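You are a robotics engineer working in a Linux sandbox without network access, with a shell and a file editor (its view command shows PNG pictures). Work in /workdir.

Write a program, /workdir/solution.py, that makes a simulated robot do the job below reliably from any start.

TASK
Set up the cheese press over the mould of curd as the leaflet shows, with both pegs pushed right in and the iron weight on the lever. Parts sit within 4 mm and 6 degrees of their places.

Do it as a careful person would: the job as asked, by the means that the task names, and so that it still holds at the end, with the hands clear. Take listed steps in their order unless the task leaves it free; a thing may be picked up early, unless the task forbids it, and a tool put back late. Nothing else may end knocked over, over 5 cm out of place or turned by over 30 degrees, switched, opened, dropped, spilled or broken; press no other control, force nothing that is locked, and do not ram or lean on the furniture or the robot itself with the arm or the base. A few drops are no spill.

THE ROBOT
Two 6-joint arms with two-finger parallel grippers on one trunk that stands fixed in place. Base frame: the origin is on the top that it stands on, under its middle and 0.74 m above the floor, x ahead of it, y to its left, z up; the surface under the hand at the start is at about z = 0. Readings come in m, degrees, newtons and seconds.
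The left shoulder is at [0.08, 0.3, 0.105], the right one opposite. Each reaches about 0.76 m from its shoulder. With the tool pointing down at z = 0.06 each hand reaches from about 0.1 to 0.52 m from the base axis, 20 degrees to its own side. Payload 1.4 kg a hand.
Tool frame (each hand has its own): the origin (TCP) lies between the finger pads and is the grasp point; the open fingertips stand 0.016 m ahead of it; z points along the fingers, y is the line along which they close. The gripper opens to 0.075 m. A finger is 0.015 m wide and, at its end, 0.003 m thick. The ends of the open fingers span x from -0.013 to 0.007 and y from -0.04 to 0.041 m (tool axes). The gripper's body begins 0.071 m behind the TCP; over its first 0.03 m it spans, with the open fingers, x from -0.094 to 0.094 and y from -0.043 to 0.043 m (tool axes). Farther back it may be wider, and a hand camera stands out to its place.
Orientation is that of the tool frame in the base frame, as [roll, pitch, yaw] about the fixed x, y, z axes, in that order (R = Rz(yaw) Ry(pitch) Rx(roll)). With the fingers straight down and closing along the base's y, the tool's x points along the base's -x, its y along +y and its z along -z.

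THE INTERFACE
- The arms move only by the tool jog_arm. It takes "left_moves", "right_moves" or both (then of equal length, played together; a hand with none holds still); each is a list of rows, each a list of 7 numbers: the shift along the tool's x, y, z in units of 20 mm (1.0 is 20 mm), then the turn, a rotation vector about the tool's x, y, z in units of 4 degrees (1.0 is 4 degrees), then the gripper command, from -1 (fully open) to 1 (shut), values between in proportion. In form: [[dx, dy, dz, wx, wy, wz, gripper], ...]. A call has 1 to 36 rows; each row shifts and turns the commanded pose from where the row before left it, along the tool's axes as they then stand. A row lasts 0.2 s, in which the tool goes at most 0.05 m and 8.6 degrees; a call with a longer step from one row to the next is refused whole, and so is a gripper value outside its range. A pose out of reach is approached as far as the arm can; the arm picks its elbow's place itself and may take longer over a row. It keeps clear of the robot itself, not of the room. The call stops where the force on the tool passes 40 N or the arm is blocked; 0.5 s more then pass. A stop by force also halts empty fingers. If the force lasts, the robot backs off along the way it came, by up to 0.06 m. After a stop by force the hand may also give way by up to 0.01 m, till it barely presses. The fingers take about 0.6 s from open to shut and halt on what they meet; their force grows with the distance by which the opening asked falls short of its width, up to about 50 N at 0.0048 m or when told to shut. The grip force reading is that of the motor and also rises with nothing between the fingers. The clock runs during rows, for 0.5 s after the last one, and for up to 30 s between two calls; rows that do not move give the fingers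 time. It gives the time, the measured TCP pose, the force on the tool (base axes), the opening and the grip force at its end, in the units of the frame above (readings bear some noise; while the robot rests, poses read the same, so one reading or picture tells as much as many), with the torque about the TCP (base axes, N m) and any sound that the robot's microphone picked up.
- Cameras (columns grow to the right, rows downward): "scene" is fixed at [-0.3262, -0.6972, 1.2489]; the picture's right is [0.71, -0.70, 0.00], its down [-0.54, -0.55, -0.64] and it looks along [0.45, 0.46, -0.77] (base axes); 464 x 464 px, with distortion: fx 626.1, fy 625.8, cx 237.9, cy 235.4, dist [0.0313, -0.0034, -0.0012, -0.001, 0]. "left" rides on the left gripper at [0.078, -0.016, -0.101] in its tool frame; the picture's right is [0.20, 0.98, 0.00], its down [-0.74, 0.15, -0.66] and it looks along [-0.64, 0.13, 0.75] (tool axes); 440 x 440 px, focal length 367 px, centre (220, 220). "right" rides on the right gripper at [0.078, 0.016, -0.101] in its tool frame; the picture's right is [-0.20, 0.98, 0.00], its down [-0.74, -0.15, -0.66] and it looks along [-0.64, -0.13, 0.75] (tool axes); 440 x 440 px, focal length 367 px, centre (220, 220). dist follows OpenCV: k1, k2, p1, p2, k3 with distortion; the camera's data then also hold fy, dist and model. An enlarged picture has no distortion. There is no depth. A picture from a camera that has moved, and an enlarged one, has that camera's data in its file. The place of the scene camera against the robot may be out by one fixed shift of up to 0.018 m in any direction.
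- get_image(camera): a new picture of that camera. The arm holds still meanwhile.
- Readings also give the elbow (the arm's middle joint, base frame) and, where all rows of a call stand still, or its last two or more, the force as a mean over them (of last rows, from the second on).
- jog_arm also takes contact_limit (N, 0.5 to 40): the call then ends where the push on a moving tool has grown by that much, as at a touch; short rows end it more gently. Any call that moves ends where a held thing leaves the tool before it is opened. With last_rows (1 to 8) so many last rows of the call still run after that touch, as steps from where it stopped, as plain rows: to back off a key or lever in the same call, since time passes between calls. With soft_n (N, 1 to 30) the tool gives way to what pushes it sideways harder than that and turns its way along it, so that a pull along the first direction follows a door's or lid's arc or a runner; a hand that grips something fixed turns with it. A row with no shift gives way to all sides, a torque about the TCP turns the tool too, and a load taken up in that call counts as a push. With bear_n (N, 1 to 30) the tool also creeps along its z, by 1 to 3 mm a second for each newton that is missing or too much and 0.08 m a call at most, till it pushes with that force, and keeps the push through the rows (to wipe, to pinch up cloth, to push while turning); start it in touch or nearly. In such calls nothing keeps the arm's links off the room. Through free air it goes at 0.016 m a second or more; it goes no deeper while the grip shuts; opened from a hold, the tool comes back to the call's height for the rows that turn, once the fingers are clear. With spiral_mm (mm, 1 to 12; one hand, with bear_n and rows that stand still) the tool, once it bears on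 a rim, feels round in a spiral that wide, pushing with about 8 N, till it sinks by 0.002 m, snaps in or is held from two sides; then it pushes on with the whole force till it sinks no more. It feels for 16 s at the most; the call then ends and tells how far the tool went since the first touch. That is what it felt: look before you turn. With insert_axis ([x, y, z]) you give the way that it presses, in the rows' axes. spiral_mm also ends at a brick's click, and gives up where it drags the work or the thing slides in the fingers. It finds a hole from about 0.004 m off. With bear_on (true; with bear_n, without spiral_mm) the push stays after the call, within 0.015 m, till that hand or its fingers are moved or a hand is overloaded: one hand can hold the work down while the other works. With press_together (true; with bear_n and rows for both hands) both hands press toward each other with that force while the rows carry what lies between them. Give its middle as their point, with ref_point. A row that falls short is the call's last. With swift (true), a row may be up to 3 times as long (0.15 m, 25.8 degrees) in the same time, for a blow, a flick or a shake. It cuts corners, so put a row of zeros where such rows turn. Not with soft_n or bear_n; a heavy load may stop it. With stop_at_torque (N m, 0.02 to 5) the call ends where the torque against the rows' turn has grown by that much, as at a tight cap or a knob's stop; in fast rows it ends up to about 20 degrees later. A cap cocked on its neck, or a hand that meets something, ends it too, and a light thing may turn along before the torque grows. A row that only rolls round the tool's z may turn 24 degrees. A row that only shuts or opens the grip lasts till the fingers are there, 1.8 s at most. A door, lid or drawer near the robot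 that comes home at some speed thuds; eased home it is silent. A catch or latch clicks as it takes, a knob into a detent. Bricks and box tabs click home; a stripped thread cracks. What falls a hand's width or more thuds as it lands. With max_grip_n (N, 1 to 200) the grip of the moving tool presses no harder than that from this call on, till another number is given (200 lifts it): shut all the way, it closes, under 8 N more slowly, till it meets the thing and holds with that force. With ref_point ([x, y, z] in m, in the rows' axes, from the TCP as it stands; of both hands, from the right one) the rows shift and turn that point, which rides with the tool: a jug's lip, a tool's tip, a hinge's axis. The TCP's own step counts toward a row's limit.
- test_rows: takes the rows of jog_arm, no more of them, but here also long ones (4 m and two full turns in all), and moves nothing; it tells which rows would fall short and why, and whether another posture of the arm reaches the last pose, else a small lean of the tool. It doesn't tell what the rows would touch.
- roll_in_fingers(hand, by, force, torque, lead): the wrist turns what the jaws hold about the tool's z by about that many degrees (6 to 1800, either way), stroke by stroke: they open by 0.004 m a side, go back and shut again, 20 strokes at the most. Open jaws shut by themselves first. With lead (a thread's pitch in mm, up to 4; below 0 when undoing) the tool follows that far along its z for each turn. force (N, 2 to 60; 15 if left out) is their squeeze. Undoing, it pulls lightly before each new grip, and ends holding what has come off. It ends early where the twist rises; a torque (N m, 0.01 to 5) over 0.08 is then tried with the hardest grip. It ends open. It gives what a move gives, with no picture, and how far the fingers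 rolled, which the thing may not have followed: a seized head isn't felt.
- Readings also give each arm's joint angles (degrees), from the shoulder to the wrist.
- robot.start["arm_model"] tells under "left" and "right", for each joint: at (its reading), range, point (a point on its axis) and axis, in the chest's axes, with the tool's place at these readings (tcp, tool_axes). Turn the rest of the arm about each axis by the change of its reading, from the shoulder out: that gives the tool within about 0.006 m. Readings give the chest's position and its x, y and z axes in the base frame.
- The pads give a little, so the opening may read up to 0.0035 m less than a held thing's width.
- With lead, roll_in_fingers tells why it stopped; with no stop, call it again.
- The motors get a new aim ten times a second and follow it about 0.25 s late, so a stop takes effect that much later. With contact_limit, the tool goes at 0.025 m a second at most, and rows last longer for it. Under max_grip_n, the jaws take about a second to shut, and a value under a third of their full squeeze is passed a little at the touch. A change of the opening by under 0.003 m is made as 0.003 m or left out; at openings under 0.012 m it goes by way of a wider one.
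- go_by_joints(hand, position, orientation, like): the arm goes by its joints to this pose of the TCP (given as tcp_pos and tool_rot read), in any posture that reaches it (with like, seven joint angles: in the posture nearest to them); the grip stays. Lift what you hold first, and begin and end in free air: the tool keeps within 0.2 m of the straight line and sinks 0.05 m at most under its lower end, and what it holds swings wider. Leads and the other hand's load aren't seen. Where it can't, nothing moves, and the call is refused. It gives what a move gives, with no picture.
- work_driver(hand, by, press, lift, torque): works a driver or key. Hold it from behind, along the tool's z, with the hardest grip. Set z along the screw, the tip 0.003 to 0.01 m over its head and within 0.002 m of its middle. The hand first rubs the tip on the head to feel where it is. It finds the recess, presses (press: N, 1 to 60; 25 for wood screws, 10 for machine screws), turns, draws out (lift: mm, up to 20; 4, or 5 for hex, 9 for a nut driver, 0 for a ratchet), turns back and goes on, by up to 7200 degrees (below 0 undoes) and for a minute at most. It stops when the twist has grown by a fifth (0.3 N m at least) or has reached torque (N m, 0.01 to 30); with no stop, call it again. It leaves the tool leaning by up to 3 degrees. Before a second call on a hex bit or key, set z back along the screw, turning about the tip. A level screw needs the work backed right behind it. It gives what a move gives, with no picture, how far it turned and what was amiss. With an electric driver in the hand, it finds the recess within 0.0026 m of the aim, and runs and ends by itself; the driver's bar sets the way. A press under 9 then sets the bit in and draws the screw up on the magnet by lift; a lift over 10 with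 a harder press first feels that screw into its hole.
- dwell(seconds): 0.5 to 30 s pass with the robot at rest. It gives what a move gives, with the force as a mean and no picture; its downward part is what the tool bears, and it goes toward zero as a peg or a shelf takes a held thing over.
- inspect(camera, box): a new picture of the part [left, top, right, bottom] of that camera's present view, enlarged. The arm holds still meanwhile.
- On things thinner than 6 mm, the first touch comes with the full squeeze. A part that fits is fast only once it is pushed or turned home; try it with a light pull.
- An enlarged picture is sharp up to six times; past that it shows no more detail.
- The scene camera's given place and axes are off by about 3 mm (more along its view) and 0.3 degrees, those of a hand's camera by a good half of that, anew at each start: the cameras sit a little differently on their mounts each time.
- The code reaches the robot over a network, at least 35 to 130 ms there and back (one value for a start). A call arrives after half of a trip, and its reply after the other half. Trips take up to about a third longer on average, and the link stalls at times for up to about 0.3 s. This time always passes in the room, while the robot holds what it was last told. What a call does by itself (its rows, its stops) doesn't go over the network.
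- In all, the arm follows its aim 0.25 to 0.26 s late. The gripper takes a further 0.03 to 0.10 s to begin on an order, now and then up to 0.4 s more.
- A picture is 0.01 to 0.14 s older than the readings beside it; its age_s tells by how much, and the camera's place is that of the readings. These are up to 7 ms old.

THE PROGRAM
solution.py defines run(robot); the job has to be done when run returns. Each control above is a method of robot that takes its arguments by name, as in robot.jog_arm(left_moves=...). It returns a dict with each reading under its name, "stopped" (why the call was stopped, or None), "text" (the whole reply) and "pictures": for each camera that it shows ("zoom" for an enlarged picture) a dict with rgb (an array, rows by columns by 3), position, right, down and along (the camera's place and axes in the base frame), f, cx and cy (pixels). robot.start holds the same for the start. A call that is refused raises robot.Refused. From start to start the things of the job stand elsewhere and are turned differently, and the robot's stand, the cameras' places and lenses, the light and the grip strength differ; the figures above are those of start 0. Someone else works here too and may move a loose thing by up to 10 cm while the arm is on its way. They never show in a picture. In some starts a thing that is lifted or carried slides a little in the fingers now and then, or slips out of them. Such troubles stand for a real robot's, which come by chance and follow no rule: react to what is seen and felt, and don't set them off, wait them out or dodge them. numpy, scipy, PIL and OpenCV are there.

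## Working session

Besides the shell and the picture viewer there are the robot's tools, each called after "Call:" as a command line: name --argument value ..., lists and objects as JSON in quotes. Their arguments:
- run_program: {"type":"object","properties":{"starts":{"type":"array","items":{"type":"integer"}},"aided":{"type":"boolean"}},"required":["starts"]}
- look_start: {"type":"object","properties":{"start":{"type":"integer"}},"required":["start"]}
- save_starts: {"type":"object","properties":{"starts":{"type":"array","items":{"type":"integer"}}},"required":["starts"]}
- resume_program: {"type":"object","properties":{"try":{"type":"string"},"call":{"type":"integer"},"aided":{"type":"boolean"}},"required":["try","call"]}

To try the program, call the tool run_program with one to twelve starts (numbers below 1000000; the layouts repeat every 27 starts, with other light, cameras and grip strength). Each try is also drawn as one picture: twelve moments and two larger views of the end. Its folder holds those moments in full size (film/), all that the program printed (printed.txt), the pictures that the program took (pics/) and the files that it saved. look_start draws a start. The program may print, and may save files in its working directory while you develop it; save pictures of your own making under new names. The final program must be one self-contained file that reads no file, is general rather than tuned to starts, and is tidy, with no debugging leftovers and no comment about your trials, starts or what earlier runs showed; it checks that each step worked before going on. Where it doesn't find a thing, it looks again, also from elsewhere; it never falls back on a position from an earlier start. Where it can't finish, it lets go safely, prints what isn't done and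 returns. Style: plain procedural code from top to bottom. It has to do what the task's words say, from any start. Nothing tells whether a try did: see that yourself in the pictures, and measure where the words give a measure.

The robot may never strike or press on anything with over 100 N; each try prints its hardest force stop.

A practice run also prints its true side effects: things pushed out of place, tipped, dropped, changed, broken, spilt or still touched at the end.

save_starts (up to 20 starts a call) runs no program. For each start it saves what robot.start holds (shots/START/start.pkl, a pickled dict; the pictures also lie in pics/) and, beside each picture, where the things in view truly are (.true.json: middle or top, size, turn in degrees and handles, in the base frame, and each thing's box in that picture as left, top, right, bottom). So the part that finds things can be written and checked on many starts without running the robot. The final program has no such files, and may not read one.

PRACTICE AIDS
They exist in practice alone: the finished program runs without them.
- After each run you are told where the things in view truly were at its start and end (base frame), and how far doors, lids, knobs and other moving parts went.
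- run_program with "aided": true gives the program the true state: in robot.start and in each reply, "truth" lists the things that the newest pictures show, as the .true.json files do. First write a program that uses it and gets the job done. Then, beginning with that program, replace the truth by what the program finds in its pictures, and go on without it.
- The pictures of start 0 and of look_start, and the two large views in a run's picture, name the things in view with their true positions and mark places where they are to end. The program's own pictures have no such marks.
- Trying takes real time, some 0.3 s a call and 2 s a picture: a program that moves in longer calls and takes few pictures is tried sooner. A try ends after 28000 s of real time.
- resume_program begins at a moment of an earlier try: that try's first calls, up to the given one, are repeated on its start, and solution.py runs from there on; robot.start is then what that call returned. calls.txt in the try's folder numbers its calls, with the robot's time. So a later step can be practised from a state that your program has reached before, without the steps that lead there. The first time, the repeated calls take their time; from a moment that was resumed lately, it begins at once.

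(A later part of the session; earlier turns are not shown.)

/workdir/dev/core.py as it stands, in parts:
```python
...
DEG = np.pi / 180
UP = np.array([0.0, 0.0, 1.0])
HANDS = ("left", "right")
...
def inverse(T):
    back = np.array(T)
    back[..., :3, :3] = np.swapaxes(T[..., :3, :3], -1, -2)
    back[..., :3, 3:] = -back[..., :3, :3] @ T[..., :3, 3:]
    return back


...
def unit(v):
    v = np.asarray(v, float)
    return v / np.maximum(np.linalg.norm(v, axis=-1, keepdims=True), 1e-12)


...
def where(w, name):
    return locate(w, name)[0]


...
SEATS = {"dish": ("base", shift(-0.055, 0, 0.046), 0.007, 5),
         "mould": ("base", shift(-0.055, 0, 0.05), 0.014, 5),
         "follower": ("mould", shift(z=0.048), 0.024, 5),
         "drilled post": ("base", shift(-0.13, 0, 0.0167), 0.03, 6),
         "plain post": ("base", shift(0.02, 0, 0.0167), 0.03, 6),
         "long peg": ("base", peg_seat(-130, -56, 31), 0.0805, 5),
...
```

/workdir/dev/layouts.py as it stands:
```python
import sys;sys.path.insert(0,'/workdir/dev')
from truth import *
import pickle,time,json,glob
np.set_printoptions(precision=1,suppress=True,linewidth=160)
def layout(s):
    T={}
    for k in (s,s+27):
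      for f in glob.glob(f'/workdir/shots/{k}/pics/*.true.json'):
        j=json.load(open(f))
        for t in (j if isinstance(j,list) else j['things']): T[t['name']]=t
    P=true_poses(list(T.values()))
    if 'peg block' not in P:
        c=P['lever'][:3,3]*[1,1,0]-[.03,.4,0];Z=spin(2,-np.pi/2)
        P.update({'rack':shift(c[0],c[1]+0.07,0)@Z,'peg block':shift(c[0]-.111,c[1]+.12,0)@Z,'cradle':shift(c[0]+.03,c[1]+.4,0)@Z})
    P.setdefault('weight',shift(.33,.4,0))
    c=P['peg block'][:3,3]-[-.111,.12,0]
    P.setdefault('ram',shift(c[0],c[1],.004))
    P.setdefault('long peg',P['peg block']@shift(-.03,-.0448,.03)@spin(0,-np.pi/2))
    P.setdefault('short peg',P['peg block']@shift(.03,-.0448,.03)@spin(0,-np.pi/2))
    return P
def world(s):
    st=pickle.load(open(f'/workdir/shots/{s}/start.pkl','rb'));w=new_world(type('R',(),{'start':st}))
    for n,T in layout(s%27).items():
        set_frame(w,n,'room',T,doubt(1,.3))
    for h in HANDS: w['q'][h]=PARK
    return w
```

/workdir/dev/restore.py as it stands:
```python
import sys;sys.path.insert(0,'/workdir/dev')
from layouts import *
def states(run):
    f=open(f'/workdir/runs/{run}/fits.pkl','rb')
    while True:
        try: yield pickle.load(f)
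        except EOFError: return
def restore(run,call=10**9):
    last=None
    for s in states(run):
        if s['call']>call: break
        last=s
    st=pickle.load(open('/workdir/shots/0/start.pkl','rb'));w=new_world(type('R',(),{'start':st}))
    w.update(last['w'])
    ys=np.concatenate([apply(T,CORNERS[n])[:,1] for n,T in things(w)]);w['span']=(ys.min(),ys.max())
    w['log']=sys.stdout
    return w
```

```bash
cd /workdir; cat > /tmp/ms.py <<'EOF'
import sys,glob;sys.path.insert(0,'/workdir/dev')
from restore import *
np.set_printoptions(precision=1,suppress=True)
for d in sorted(glob.glob('/workdir/runs/02[356]_*')):
    run=d.split('/')[-1]
    w=restore(run,10**9 ) if 0 else None
    S=[s for s in states(run)]
    idx=[i for i,s in enumerate(S) if s['w']['frames'].get('mould',('',))[0] in HANDS]
    if not idx: continue
    w=restore(run,S[idx[-1]]['call']);w.update(S[idx[-1]]['w'])
    hand=w['frames']['mould'][0];T0=inverse(where(w,'base'))@where(w,'mould');H0=inverse(where(w,'base'))@where(w,hand)
    radial=unit((H0-T0)[:3,3]*[1,1,0]);tang=np.cross(UP,radial);R=np.array([radial,tang,UP])
    seat=SEATS['mould'][1]
    out=[R@(T0-seat)[:3,3]*1000, R@T0[:3,2]/DEG*[1,1,0]]
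    j=[i for i,s in enumerate(S) if i>idx[-1] and s['w']['frames']['follower'][0] in HANDS]
    for k in ([j[0],j[-1],min(j[-1]+40,len(S)-1),len(S)-1] if j else []):
        w.update(S[k]['w']);out.append((R@(inverse(where(w,'base'))@where(w,'mould')-seat)[:3,3]*1000)[:2])
    print(run[:3]+run[9:].ljust(3),'toolz',R@H0[:3,2],*out)
EOF
python3 /tmp/ms.py
```

```text
02311  toolz [-0.1 -0.6 -0.8] [ 0.6 -0.4  0.2] [-0.2 -0.   0. ] [ 0.6 -0.3] [ 0.6 -0.3] [ 0.5 -0.3] [ 0.3 -0.3]
02317  toolz [-0.  -0.3 -0.9] [ 0.2 -0.6  0.4] [-0.1 -0.1  0. ] [ 0.5 -0.5] [ 0.5 -0.5] [ 0.5 -0.5] [ 0.5 -0.5]
02333  toolz [-0.1 -0.6 -0.8] [-0.5 -1.3  1.4] [0.  0.3 0. ] [-0.9 -0.2] [-1.  -0.1] [-1.  -0.1] [-0.9 -0. ]
0234   toolz [-0.  -0.3 -0.9] [ 0.  -0.3  1.6] [-0.  -0.1  0. ] [0.3 0.2] [0.3 0.4] [0.3 0.3] [0.3 0.4]
02341  toolz [-0.  -0.6 -0.8] [ 0.7 -0.5  1.5] [-0.2  0.3  0. ] [0.7 0.2] [ 0.5 -0.3] [ 0.5 -0.3] [ 0.2 -0.5]
0237   toolz [-0.  -0.3 -0.9] [-0.  -0.8  0.1] [ 0.  -0.2  0. ] [-0.1 -1.1] [-0.1 -1.1] [-0.2 -1.1] [-0.2 -1.1]
0250   toolz [-0.   0.7 -0.8] [ 0.4 -0.3 -0.3] [-0.1  0.1  0. ] [0.1 0.2] [0.2 0.4] [0.2 0.4] [ 0.3 -0.1]
02510  toolz [-0.   0.5 -0.9] [ 0.1 -0.3  0.1] [-0.   0.2  0. ] [ 0.1 -0.1] [0.2 0. ] [0.2 0. ] [0.4 0.2]
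02513  toolz [ 0.  -0.4 -0.9] [-0.4  0.5  0.9] [ 0.1 -0.1  0. ] [-0.9  1.2] [-0.9  1.1] [-0.9  1.1] [-0.5  1.5]
02533  toolz [-0.  -0.5 -0.9] [-0.2 -0.1 -0.1] [-0.  -0.4  0. ] [-0.1  0.6] [-0.1  0.3] [-0.1  0.4] [-0.   0.7]
0255   toolz [-0.  -0.5 -0.9] [ 0.  -0.   0.5] [-0.2 -0.3  0. ] [-1.  -0.6] [-0.8 -0.5] [-0.8 -0.4] [-1.  -0.3]
0259   toolz [-0.   0.5 -0.9] [0.2 1.2 0.1] [-0.  0.  0.] [0.8 2.3] [0.9 1.7] [1.1 1.9] [1.4 2.7]
02616  toolz [-0.   0.5 -0.9] [1.5 0.2 0.1] [-0.  0.  0.] [2.2 1.2] [2.2 1.1] [2.2 1.1] [2. 1.]
02619  toolz [ 0.   0.5 -0.9] [0.  0.5 2.1] [ 0. -0.  0.] [ 1.  -1.9] [ 0.9 -2.2] [ 0.9 -2.1] [ 1.1 -2.6]
02620  toolz [-0.  -0.3 -0.9] [ 0.3  0.7 -1. ] [-0.  -0.1  0. ] [-2.5  0.7] [-2.8  0.8] [-2.9  0.8] [-3.2  1.5]
02623  toolz [-0.  -0.6 -0.8] [-0.9  0.3 -0.6] [ 0.1 -0.1  0. ] [-1.   0.5] [-1.4  0.3] [-1.4  0.2] [-1.4 -0.2]
0265   toolz [-0.1  0.6 -0.8] [ 0.3 -1.   1.6] [0.2 0.  0. ] [ 0.3 -1.3] [ 0.6 -1.5] [ 0.6 -1.5] [ 0.8 -1.7]
0269   toolz [-0.1 -0.6 -0.8] [-0.4 -0.2 -0. ] [ 0.1 -0.   0. ] [ 0.  -0.1] [ 0.  -0.1] [-2.7  0.7] [-2.6  1. ]
```

```bash
cd /workdir && wc -l src/*.py
```

```text
   226 src/p1_geometry.py
    71 src/p2_shapes.py
   217 src/p3_paths.py
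   243 src/p4_fitting.py
   330 src/p5_belief.py
   226 src/p6_motion.py
   336 src/p7_grasps.py
   251 src/p8_plans.py
   455 src/p8b_search.py
   518 src/p9_job.py
   156 src/pz_dev.py
  3029 total
```

```bash
cd /workdir && cat src/p9_job.py
```

```text
# ---------------------------------------------------------------- handling things

def tool_for(w, name, T):
    """The pose of the tool that has the held thing at T."""
    return T @ inverse(w["frames"][name][1])


def go(w, hand, T):
    """Takes the tool through free air to a pose, with the other arm out of the way."""
    make_way(w, hand)
    goal = reading_for(w, hand, T)
    if travel(w, hand, goal):
        return True
    w["shunned"][hand] += (goal,)
    return False


def holds(w, hand):
    """Whether the fingers stand as far apart as the thing between them is wide."""
    width = GRASPS[w["held"][hand]]["width"][w["grasp"][hand]["row"]]
    return max(width - 0.006, 0.0012) < w["width"][hand] < width + 0.004


def open_hand(w, hand):
    """Takes all push off, opens the fingers and draws them back."""
    w["load"][hand] = (0.0, np.zeros(3))
    relax(w, hand)
    w["held"][hand] = None
    work_fingers(w, hand, 5)
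    start, back = where(w, hand), BACKS[w["grasp"][hand]["back"]]
    return any(glide(w, hand, start @ shift(*share * back)) for share in (1, 0.7, 0.4))


def sight(w, names, cameras):
    """Looks at the last named thing with each camera; one that none of them sees is astray."""
    seen = any([look(w, camera, names, slides=ANY_SLIDE) for camera in cameras])
    if not seen and not holder_of(w, names[-1]):
        w["astray"].add(names[-1])
    return seen


def check_table(w, camera):
    """Looks round, and notes loose things that are gone from their places; False if there are any."""
    for name in look_round(w, camera):
        if look(w, camera, [name], slides=ANY_SLIDE) is False:
            sight(w, [name], [other for other in CAMERAS if other != camera])
    return not w["astray"]


def let_go(w, name, parent):
    """Leaves a held thing where it is, and checks that it stays."""
    hand = holder_of(w, name)
    rehang(w, name, parent, doubt(1, 1))
    if "peg" in name and is_entered(w, name):
        parent, seat = SEATS[name][:2]
        set_frame(w, name, parent, seat @ shift(z=-off_line(w, name)[0]), doubt((0.4, 0.4, 2), 1))
    open_hand(w, hand)
    return sight(w, [name] if parent == "room" else [parent, name], (hand, OTHER[hand], "scene"))


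def approach(w, name, grasp):
    """Takes the open fingers round a thing, watching it on the way; False if it moves or is hit."""
    hand, G, back = grasp["hand"], grasp["G"], BACKS[grasp["back"]]
    first = where(w, name) @ G
    if not go(w, hand, first @ shift(*back)) or not check_table(w, hand):
        return False
    if not (look(w, hand, [name], slides=ANY_SLIDE) or sight(w, [name], ["scene"])):
        return False
    if gap(first, where(w, name) @ G)[0] > 0.02:
        return False
    start = where(w, hand)
    for share in (0.45, 0.2, 0):
        T = where(w, name) @ G @ shift(*share * back)
        if glide(w, hand, T):
            nudge(w, hand, T, 0.002 if share else 0.001)
        seen = share < 0.4 or look(w, hand, [name], around(G[:3, 3], 0.06), (3, FAR))
        if seen is None:
            seen = look(w, "scene", [name], slides=ANY_SLIDE)
        off = gap(where(w, hand), where(w, name) @ G @ shift(*share * back))[0]
        note(w, "at grasp", share, to_twist(inverse(T) @ where(w, hand)) / np.repeat([MM, DEG], 3), push_on(w, hand))  # DEV
        if seen is False or off > 0.004 + 0.012 * share:
            note(w, "BLOCKED", seen, off / MM)  # DEV
            relax(w, hand)
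            glide(w, hand, start)
            loosen(w, name, wobble(w, name, 2))
            sight(w, [name], [hand])
            return False
    return True


def take(w, name, grasp):
    """Grips a thing, where it stands or in the other hand."""
    hand, G, giver = grasp["hand"], grasp["G"], holder_of(w, name)
    w["opening"][hand], w["grasp"][hand] = GRASPS[name]["opening"][grasp["row"]], grasp
    note(w, "TAKE", name, hand, G[:3, 3] / MM, (where(w, name) @ G)[:3, 2], grasp["back"])  # DEV
    if not approach(w, name, grasp):
        return False
    w["held"][hand] = name
    work_fingers(w, hand, 6)
    note(w, "closed", w["width"][hand] / MM, w["reply"][hand + "_grip_force"])  # DEV
    if not holds(w, hand):
        open_hand(w, hand)
        loosen(w, name, wobble(w, name, 4))
        return False
    off = to_twist(relative(w, hand, name)[0] @ G) * [1, 0, 1, 0, 1, 0]
    T = from_twist(off) @ inverse(G)
    about = adjoint(inverse(T))
    set_frame(w, name, hand, T, about @ doubt((1.5, 1.5, 1.5), (1.5, 2, 1.5)) @ about.T)
    w["load"][hand] = (NEWTONS[name], apply(T, MIDDLE[name]))
    if giver:
        open_hand(w, giver)
    relax(w, hand)
    return True


def straightened(w, name):
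    """The pose of a thing; a peg that hangs askew in a hole is set square to it."""
    T, by = where(w, name), freeing(w, name)
    if "peg" not in name or T[:3, 2] @ unit(by) > -0.97:
        return T
    mouth = shift(z=SEATS[name][2] - np.linalg.norm(by) + 0.018)
    return T @ mouth @ from_twist(np.r_[0, 0, 0, np.cross(unit(by), T[:3, 2]) @ T[:3, :3]]) @ inverse(mouth)


def draw(w, name, start, by):
    """Shifts a held thing straight from its place, and eases it to each side in turn where it sticks."""
    hand, way, length = holder_of(w, name), unit(by), np.linalg.norm(by)
    side = unit(np.cross(way, UP) + (0, 1e-3, 0))
    for aside in 0.002 * np.array([0 * side, np.cross(side, way), side, -side, np.cross(way, side)]):
        done = max((where(w, name) - start)[:3, 3] @ way, 0)
        for far in np.unique(np.minimum(done + np.array([0.008, 0.03, 1]), length)):
            T = tool_for(w, name, moved(start, far * way + aside))
            glide(w, hand, T, 0.025)
            nudge(w, hand, T, 0.002)
            note(w, "lift", to_twist(inverse(T) @ where(w, hand)) / np.repeat([MM, DEG], 3), push_on(w, hand), w["width"][hand] / MM)  # DEV
            if (T - where(w, hand))[:3, 3] @ way > 0.0045 and np.linalg.norm(push_on(w, hand)) > 4:
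                note(w, "STUCK", name)  # DEV
                relax(w, hand)
                break
        else:
            return True
    return False


def pick_up(w, name, grasp, by):
    """Grips a thing and frees it along a straight line."""
    hand, parent = grasp["hand"], w["frames"][name][0]
    if not take(w, name, grasp):
        return False
    if not draw(w, name, straightened(w, name), by):
        w["shunned"][hand] += (w["q"][hand],)
        let_go(w, name, parent)
        return False
    for camera in (hand, "scene"):
        look(w, camera, [name], slides=ANY_SLIDE)
    return holds(w, hand)


def adopt(w, name, route):
    """Of the ways in which a held thing looks the same, goes by the one that the route has."""
    hand, T = w["frames"][name]
    turned = min(symmetries(name), key=lambda S: gap(T @ S, inverse(route["G"]))[1])
    rehang(w, name, hand, wobble(w, name, 0.5), turned)
    w["grasp"][hand]["back"] = route["back"]
    return hand


def set_down(w, name, route):
    """Stands a held thing on the table."""
    hand, station = adopt(w, name, route), route["station"]
    note(w, "SET DOWN", name, hand, station[:3, 3] / MM)  # DEV
    if not any(go(w, hand, tool_for(w, name, moved(station, height * UP))) for height in (0.04, 0.025)):
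        return False
    loosen(w, name, wobble(w, name, 0.7))
    look(w, "scene", [name])
    if not check_table(w, hand) or not holds(w, hand):
        return False
    for height in (0.008, -0.002):
        glide(w, hand, tool_for(w, name, moved(station, height * UP)), 0.02)
        nudge(w, hand, tool_for(w, name, moved(station, height * UP)))
    open_hand(w, hand)
    stand_at(w, name, station, 3)
    return sight(w, [name], (hand, "scene"))


def hand_over(w, name, route):
    """Gives a held thing to the other hand."""
    hand = adopt(w, name, route)
    note(w, "HAND OVER", name, hand, route["station"][:3, 3] / MM)  # DEV
    if not go(w, hand, route["station"] @ route["G"]) or not holds(w, hand):
        return False
    nudge(w, hand, route["station"] @ route["G"], 0.003)
    loosen(w, name, wobble(w, name, 0.7))
    look(w, "scene", [name], slides=ANY_SLIDE)
    return take(w, name, route["next"])


def shove(w, name):
    """Pushes a thing that lies on the table, and can't be gripped there, to a better place."""
    plan = plan_shove(w, name) if w["frames"][name][0] == "room" and best_grip(w, name) < 0.2 else None
    if plan is None:
        return
    _, hand, (above, start, _, end), after = plan
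    note(w, "SHOVE", name, hand, start[:3, 3] / MM, end[:3, 3] / MM)  # DEV
    w["opening"][hand] = 0.0
    if not go(w, hand, above) or not check_table(w, hand):
        return
    for share in (0, *np.linspace(0, 1, 7)):
        T = between(start, end, share)
        if np.linalg.norm(push_on(w, hand)) > 7 or not glide(w, hand, T, 0.03):
            break
        nudge(w, hand, T, 0.002, 1)
        note(w, "shoving", to_twist(inverse(T) @ where(w, hand))[:3] / MM, push_on(w, hand))  # DEV
    way = (end - start)[:3, 3]
    done = np.clip(1 - gap(where(w, hand), end)[0] / np.linalg.norm(way), 0, 1)
    if np.linalg.norm(push_on(w, hand)) > 5:
        w["barred"].append(unit(way))
    relax(w, hand)
    glide(w, hand, moved(where(w, hand), 0.05 * UP - 0.01 * unit(way)))
    w["frames"][name] = ("room", between(where(w, name), after, done))
    loosen(w, name, wobble(w, name, 10))
    w["faith"][name] = 0.5 * SURE
    if not survey(w, name, 1):
        w["astray"].add(name)


# ---------------------------------------------------------------- seating a part

def look_at_leads(w, name, cameras):
    for camera, (point, meets, reach) in itertools.product(cameras, LEADS[name]):
        look(w, camera, [meets, name], around(point, reach))


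def hover(w, name, left):
    """The tool pose that has the part this far before its seat."""
    return tool_for(w, name, before_seat(w, name, left))


def stroke_balls(w, name, share=1):
    """The room that the arm with this part needs to seat it and to go a share of its way back."""
    hand = holder_of(w, name)
    back = shift(*share * BACKS[w["grasp"][hand]["back"]])
    way = reading_for(w, hand, np.array([where(w, hand), hover(w, name, 0), hover(w, name, 0) @ back]))
    return body_balls(w, hand, way[~np.isnan(way).any(1)]).reshape(-1, 4)


def line_up(w, name, left):
    """Brings a held part to this distance before its seat, watched from as many sides as it takes."""
    hand = holder_of(w, name)
    helper = OTHER[hand]
    look_at_leads(w, name, (hand, "scene"))
    for attempt in range(5):
        glide(w, hand, hover(w, name, left + 0.006 * (attempt == 0)), 0.025)
        if attempt:
            nudge(w, hand, hover(w, name, left), 0.0006)
            look_at_leads(w, name, [helper, hand] if w["held"][helper] else [helper])
        doubts = [lead_doubt(w, name, point, meets) for point, meets, _ in LEADS[name]]
        k = np.argmax([np.trace(spread) for spread in doubts])
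        sure = np.trace(doubts[k]) < 0.0006 ** 2
        note(w, "line up", name, np.array(off_line(w, name)) / MM, np.sqrt(np.trace(doubts[k])) / MM)  # DEV
        if (attempt == 0 or not sure) and attempt < 4 and not w["held"][helper]:
            point, meets, reach = LEADS[name][k]
            w["opening"][helper] = OPEN
            watch(w, helper, [meets, name], around(point, reach), doubts[k], stroke_balls(w, name))
            look_round(w, helper)
            look_at_leads(w, name, [helper])
        elif off_line(w, name)[1] < 0.001 and abs(off_line(w, name)[0] - left) < 0.002:
            return True
    return off_line(w, name)[1] < 0.002


def drive(w, name, left):
    """Moves a held part in till that much of the way is left; False if that takes force."""
    hand = holder_of(w, name)
    way = seat_of(w, name)[:3, :3] @ way_in(name)
    step = 0.006
    for _ in range(40):
        now = off_line(w, name)[0]
        note(w, "drive", np.array(off_line(w, name)) / MM, round(push_on(w, hand) @ way, 1), push_on(w, hand), np.round(gap(where(w, name), seat_of(w, name))[1] / DEG, 1))  # DEV
        if now < left + 0.001:
            return True
        if (push_on(w, hand) @ way > SEATS[name][3]
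                or not glide(w, hand, hover(w, name, max(now - step, left - 0.001)), 0.025)):
            break
        step = np.clip(1.5 * (now - off_line(w, name)[0]), 0.003, 0.005 if name == "short peg" else 0.015)
    return False


def take_lever(w, hand):
    """The free hand grips the lever; where the hand with the peg bars its way, that one makes room."""
    other, back = OTHER[hand], w["q"][OTHER[hand]]
    stroke, grasps = stroke_balls(w, "short peg", 0), levelling_grasps(w, hand, 200)
    values = np.array([all_told(grasp["value"], room_between(grasp["balls"], stroke) / 0.025 - 0.2)
                       for grasp in grasps])
    best = [grasps[k] for k in np.argsort(-values)[:3] if values[k] > 0]
    if not best or any(take(w, "lever", grasp) for grasp in best[:2]):
        return bool(best)
    return park(w, other) and any(take(w, "lever", grasp) for grasp in best) and travel(w, other, back)


def hold_level(w, hand):
    """Holds the lever with its hole before that of the post."""
    if not w["held"][hand] and not take_lever(w, hand):
        return False
    for _ in range(4):
        for camera in HANDS:
            look(w, camera, ["drilled post", "lever"], around(PIVOT[:3, 3], 0.05))
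        goal = seat_of(w, "lever") @ PIVOT @ spin(1, -0.5 * DEG) @ inverse(PIVOT)
        miss = apply(inverse(goal @ PIVOT) @ where(w, "lever"), PIVOT[:3, 3])
        note(w, "LEVEL", miss / MM, to_twist(inverse(goal) @ where(w, "lever"))[3:] / DEG, push_on(w, hand))  # DEV
        if np.hypot(miss[0], miss[2]) < 0.001:
            break
        glide(w, hand, tool_for(w, "lever", goal), 0.015)
        nudge(w, hand, tool_for(w, "lever", goal), 0.0005, 2)
    return np.hypot(miss[0], miss[2]) < 0.0025


def leave_lever(w):
    hand = holder_of(w, "lever")
    if hand:
        let_go(w, "lever", "drilled post")
        park(w, hand)


def enter(w, name):
    """Lines a held part up and starts it into its seat, drawing back where it catches."""
    hand, depth = holder_of(w, name), SEATS[name][2]
    bite = 0.023 if name == "short peg" else min(depth, 0.009)
    for _ in range(3):
        loosen(w, name, wobble(w, name, 0.7))
        if not holds(w, hand) or not line_up(w, name, depth + 0.005):
            return False
        if name == "short peg" and not (hold_level(w, OTHER[hand]) and line_up(w, name, depth + 0.003)):
            return False
        if drive(w, name, depth - bite):
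            look_at_leads(w, name, HANDS if w["held"][OTHER[hand]] else [OTHER[hand]])
            if off_line(w, name)[0] < depth - bite + 0.004:
                return True
        note(w, "CAUGHT", name)  # DEV
        relax(w, hand)
        glide(w, hand, hover(w, name, depth + 0.008), 0.025)
    return False


def examine(w, name):
    """Looks at a part in its seat from more sides, till its place there is sure."""
    anchor = SEATS[name][0]
    for hand in sorted(HANDS, key=lambda hand: gap(where(w, hand), where(w, name))[0]) * 2:
        spread = lead_doubt(w, name, MIDDLE[name], anchor, 0)
        note(w, "EXAMINE", name, np.array(off_line(w, name)) / MM, np.sqrt(np.trace(spread)) / MM)  # DEV
        if np.trace(spread) > 0.0007 ** 2 and not w["held"][hand]:
            w["opening"][hand] = OPEN
            watch(w, hand, [anchor, name], CORNERS[name], spread)
            look_round(w, hand)
            look(w, hand, [anchor, name])


def press_in(w, name, left):
    """Takes an entered part on till that much of its way is left, and lets go."""
    hand = holder_of(w, name)
    for _ in range(3):
        drive(w, name, left or (-0.003 if "peg" in name else 0.001))
        loosen(w, name, wobble(w, name, 0.5))
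        look_at_leads(w, name, [OTHER[hand]])
        look(w, OTHER[hand], [name])
        note(w, "driven", np.array(off_line(w, name)) / MM)  # DEV
        if off_line(w, name)[0] < left + 0.002:
            break
    if name == "short peg":
        leave_lever(w)
    let_go(w, name, SEATS[name][0])
    if not left and not is_home(w, name):
        examine(w, name)
    note(w, "RESULT", name, to_twist(inverse(seat_of(w, name)) @ where(w, name)) / np.repeat([MM, DEG], 3), is_home(w, name))  # DEV


def put_in(w, name, route):
    """Takes a held part to its seat, sets it in and lets go."""
    hand, depth = adopt(w, name, route), SEATS[name][2]
    note(w, "PUT IN", name, hand, hover(w, name, 0)[:3, 2], reading_for(w, hand, hover(w, name, 0)) / DEG)  # DEV
    if any(go(w, hand, hover(w, name, depth + extra)) for extra in (0.025, 0.012)) and check_table(w, "scene"):
        if enter(w, name):
            press_in(w, name, route["left"])
        else:
            w["shunned"][hand] += (reading_for(w, hand, hover(w, name, depth)),)
    if name == "short peg":
        leave_lever(w)
    dev_truth(w)  # DEV


# ---------------------------------------------------------------- the job

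def keep_track(w, name):
    """Finds again whatever has left the fingers or been moved; False if the named thing or the base is gone."""
    hand = holder_of(w, name)
    if hand and not holds(w, hand):
        note(w, "LOST", name)  # DEV
        rehang(w, name, "room", doubt(20, 20))
        open_hand(w, hand)
        w["astray"].add(name)
    check_table(w, "scene")
    w["astray"] |= {name, "base"} - set(w["frames"])
    gone = [other for other in SEARCH_ORDER if other in w["astray"] and not seek(w, other)]
    w["astray"].clear()
    return name not in gone and "base" not in gone


def fit_home(w, name):
    """Does one step of the leaflet, and again till the part is seen in its seat."""
    w["step"], w["shunned"], w["barred"] = name, dict.fromkeys(HANDS, ()), []
    for attempt in range(24):
        if not keep_track(w, name):
            return False
        if is_home(w, name):
            return True
        if "peg" in name and not holder_of(w, name) and is_entered(w, name):
            grasp = plan_slide(w, name, where(w, name), seat_of(w, name))
            note(w, "FINISH", name, grasp["value"], grasp["share"])  # DEV
            if grasp["value"] > 0 and take(w, name, grasp):
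                press_in(w, name, (1 - grasp["share"]) * off_line(w, name)[0])
            continue
        route = plan_step(w, name)
        note(w, "ROUTE", name, *([route["value"], route["drawn"], route["left"]] if route else []))  # DEV
        if route is None or (route["value"] < 0.06 and attempt % 2):
            (put_away if holder_of(w, name) else shove)(w, name)
        elif route["drawn"]:
            if pick_up(w, name, route["draw"], route["drawn"] * route["draw"]["share"] * unit(freeing(w, name))):
                let_go(w, name, "peg block")
        elif "pick" in route and not pick_up(w, name, route["pick"], freeing(w, name)):
            continue
        elif route["station"] is not None:
            (hand_over if route["in air"] else set_down)(w, name, route)
        elif "pick" not in route:
            put_in(w, name, route)
    return False


def move_on_table(w, name, routes):
    """Takes a thing to the first of these places that it gets to."""
    for route in routes[:1] + routes[:4]:
        if not keep_track(w, name):
            return False
        if holder_of(w, name) or pick_up(w, name, route["pick"], freeing(w, name)):
            if set_down(w, name, route):
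                return True
    return not holder_of(w, name) or put_away(w, name)


def put_away(w, name):
    """Sets a held thing down at the nearest free place, or lets it go from as low as it can."""
    for height in (0, 0.01, 0.03):
        routes = routes_to_table(w, name, None, 6000, height)
        routes.sort(key=lambda route: hardness(route["value"]) + 10 * gap(route["station"], where(w, name))[0])
        for route in routes[:4]:
            set_down(w, name, route)
            if not holder_of(w, name):
                return True
    return False


def lying_on_base(w):
    boxes = obstacles([("base", where(w, "base"))])
    balls = {name: placed(moved(where(w, name), -0.01 * UP), part_balls(name))
             for name in SEATS if name in w["frames"]}
    return [name for name in balls
            if room_to_things(balls[name][None], boxes)[0] < 0 and balls[name][:, 2].min() > 0.02]


def make_room(w):
    """Clears the base, and moves it if the arms can't work well where it stands."""
    for name in lying_on_base(w):
        routes = routes_to_table(w, name, way_out_of(w, name))
        move_on_table(w, name, [route for route in routes if gap(route["station"], where(w, "base"))[0] > 0.35])
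    if not lying_on_base(w) and all(name in w["frames"] for name in SEATS):
        move_on_table(w, "base", better_sites(w))


def check_press(w):
    """Looks the press over, pushes in what has worked loose, and tells what isn't in its place."""
    for name in w["done"]:
        loosen(w, name, wobble(w, name, 1))
    for name in w["done"][::-1]:
        examine(w, name)
    for name in ("long peg", "short peg", "weight"):
        if name in w["done"] and not is_home(w, name):
            fit_home(w, name)
    for name in w["done"]:  # DEV
        note(w, "CHECK", name, to_twist(inverse(seat_of(w, name)) @ where(w, name)) / np.repeat([MM, DEG], 3), is_home(w, name))  # DEV
    return [name for name in SEATS if name not in w["done"] or not is_home(w, name)]


def run(robot):
    w = new_world(robot)
    dev_begin(w)  # DEV
    for hand in HANDS:
        rise(w, hand)
    w["floor"] = TALLEST
    for hand in HANDS:
        park(w, hand)
    find_all(w)
    w["floor"] = 0.0
    if dev_found(w):  # DEV
        return  # DEV
    if keep_track(w, "base") and (survey(w, "base", 4) or seek(w, "base")):
        make_room(w)
        dev_truth(w)  # DEV
        for name in SEATS:
            if not fit_home(w, name):
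                break
            w["done"].append(name)
    for hand in HANDS:
        if w["held"][hand] and not put_away(w, w["held"][hand]):
            open_hand(w, hand)
    undone = check_press(w)
    for hand in HANDS:
        park(w, hand)
    print("Not done: " + ", ".join(undone) if undone else "The press is set up.")
    dev_end(w)  # DEV
```

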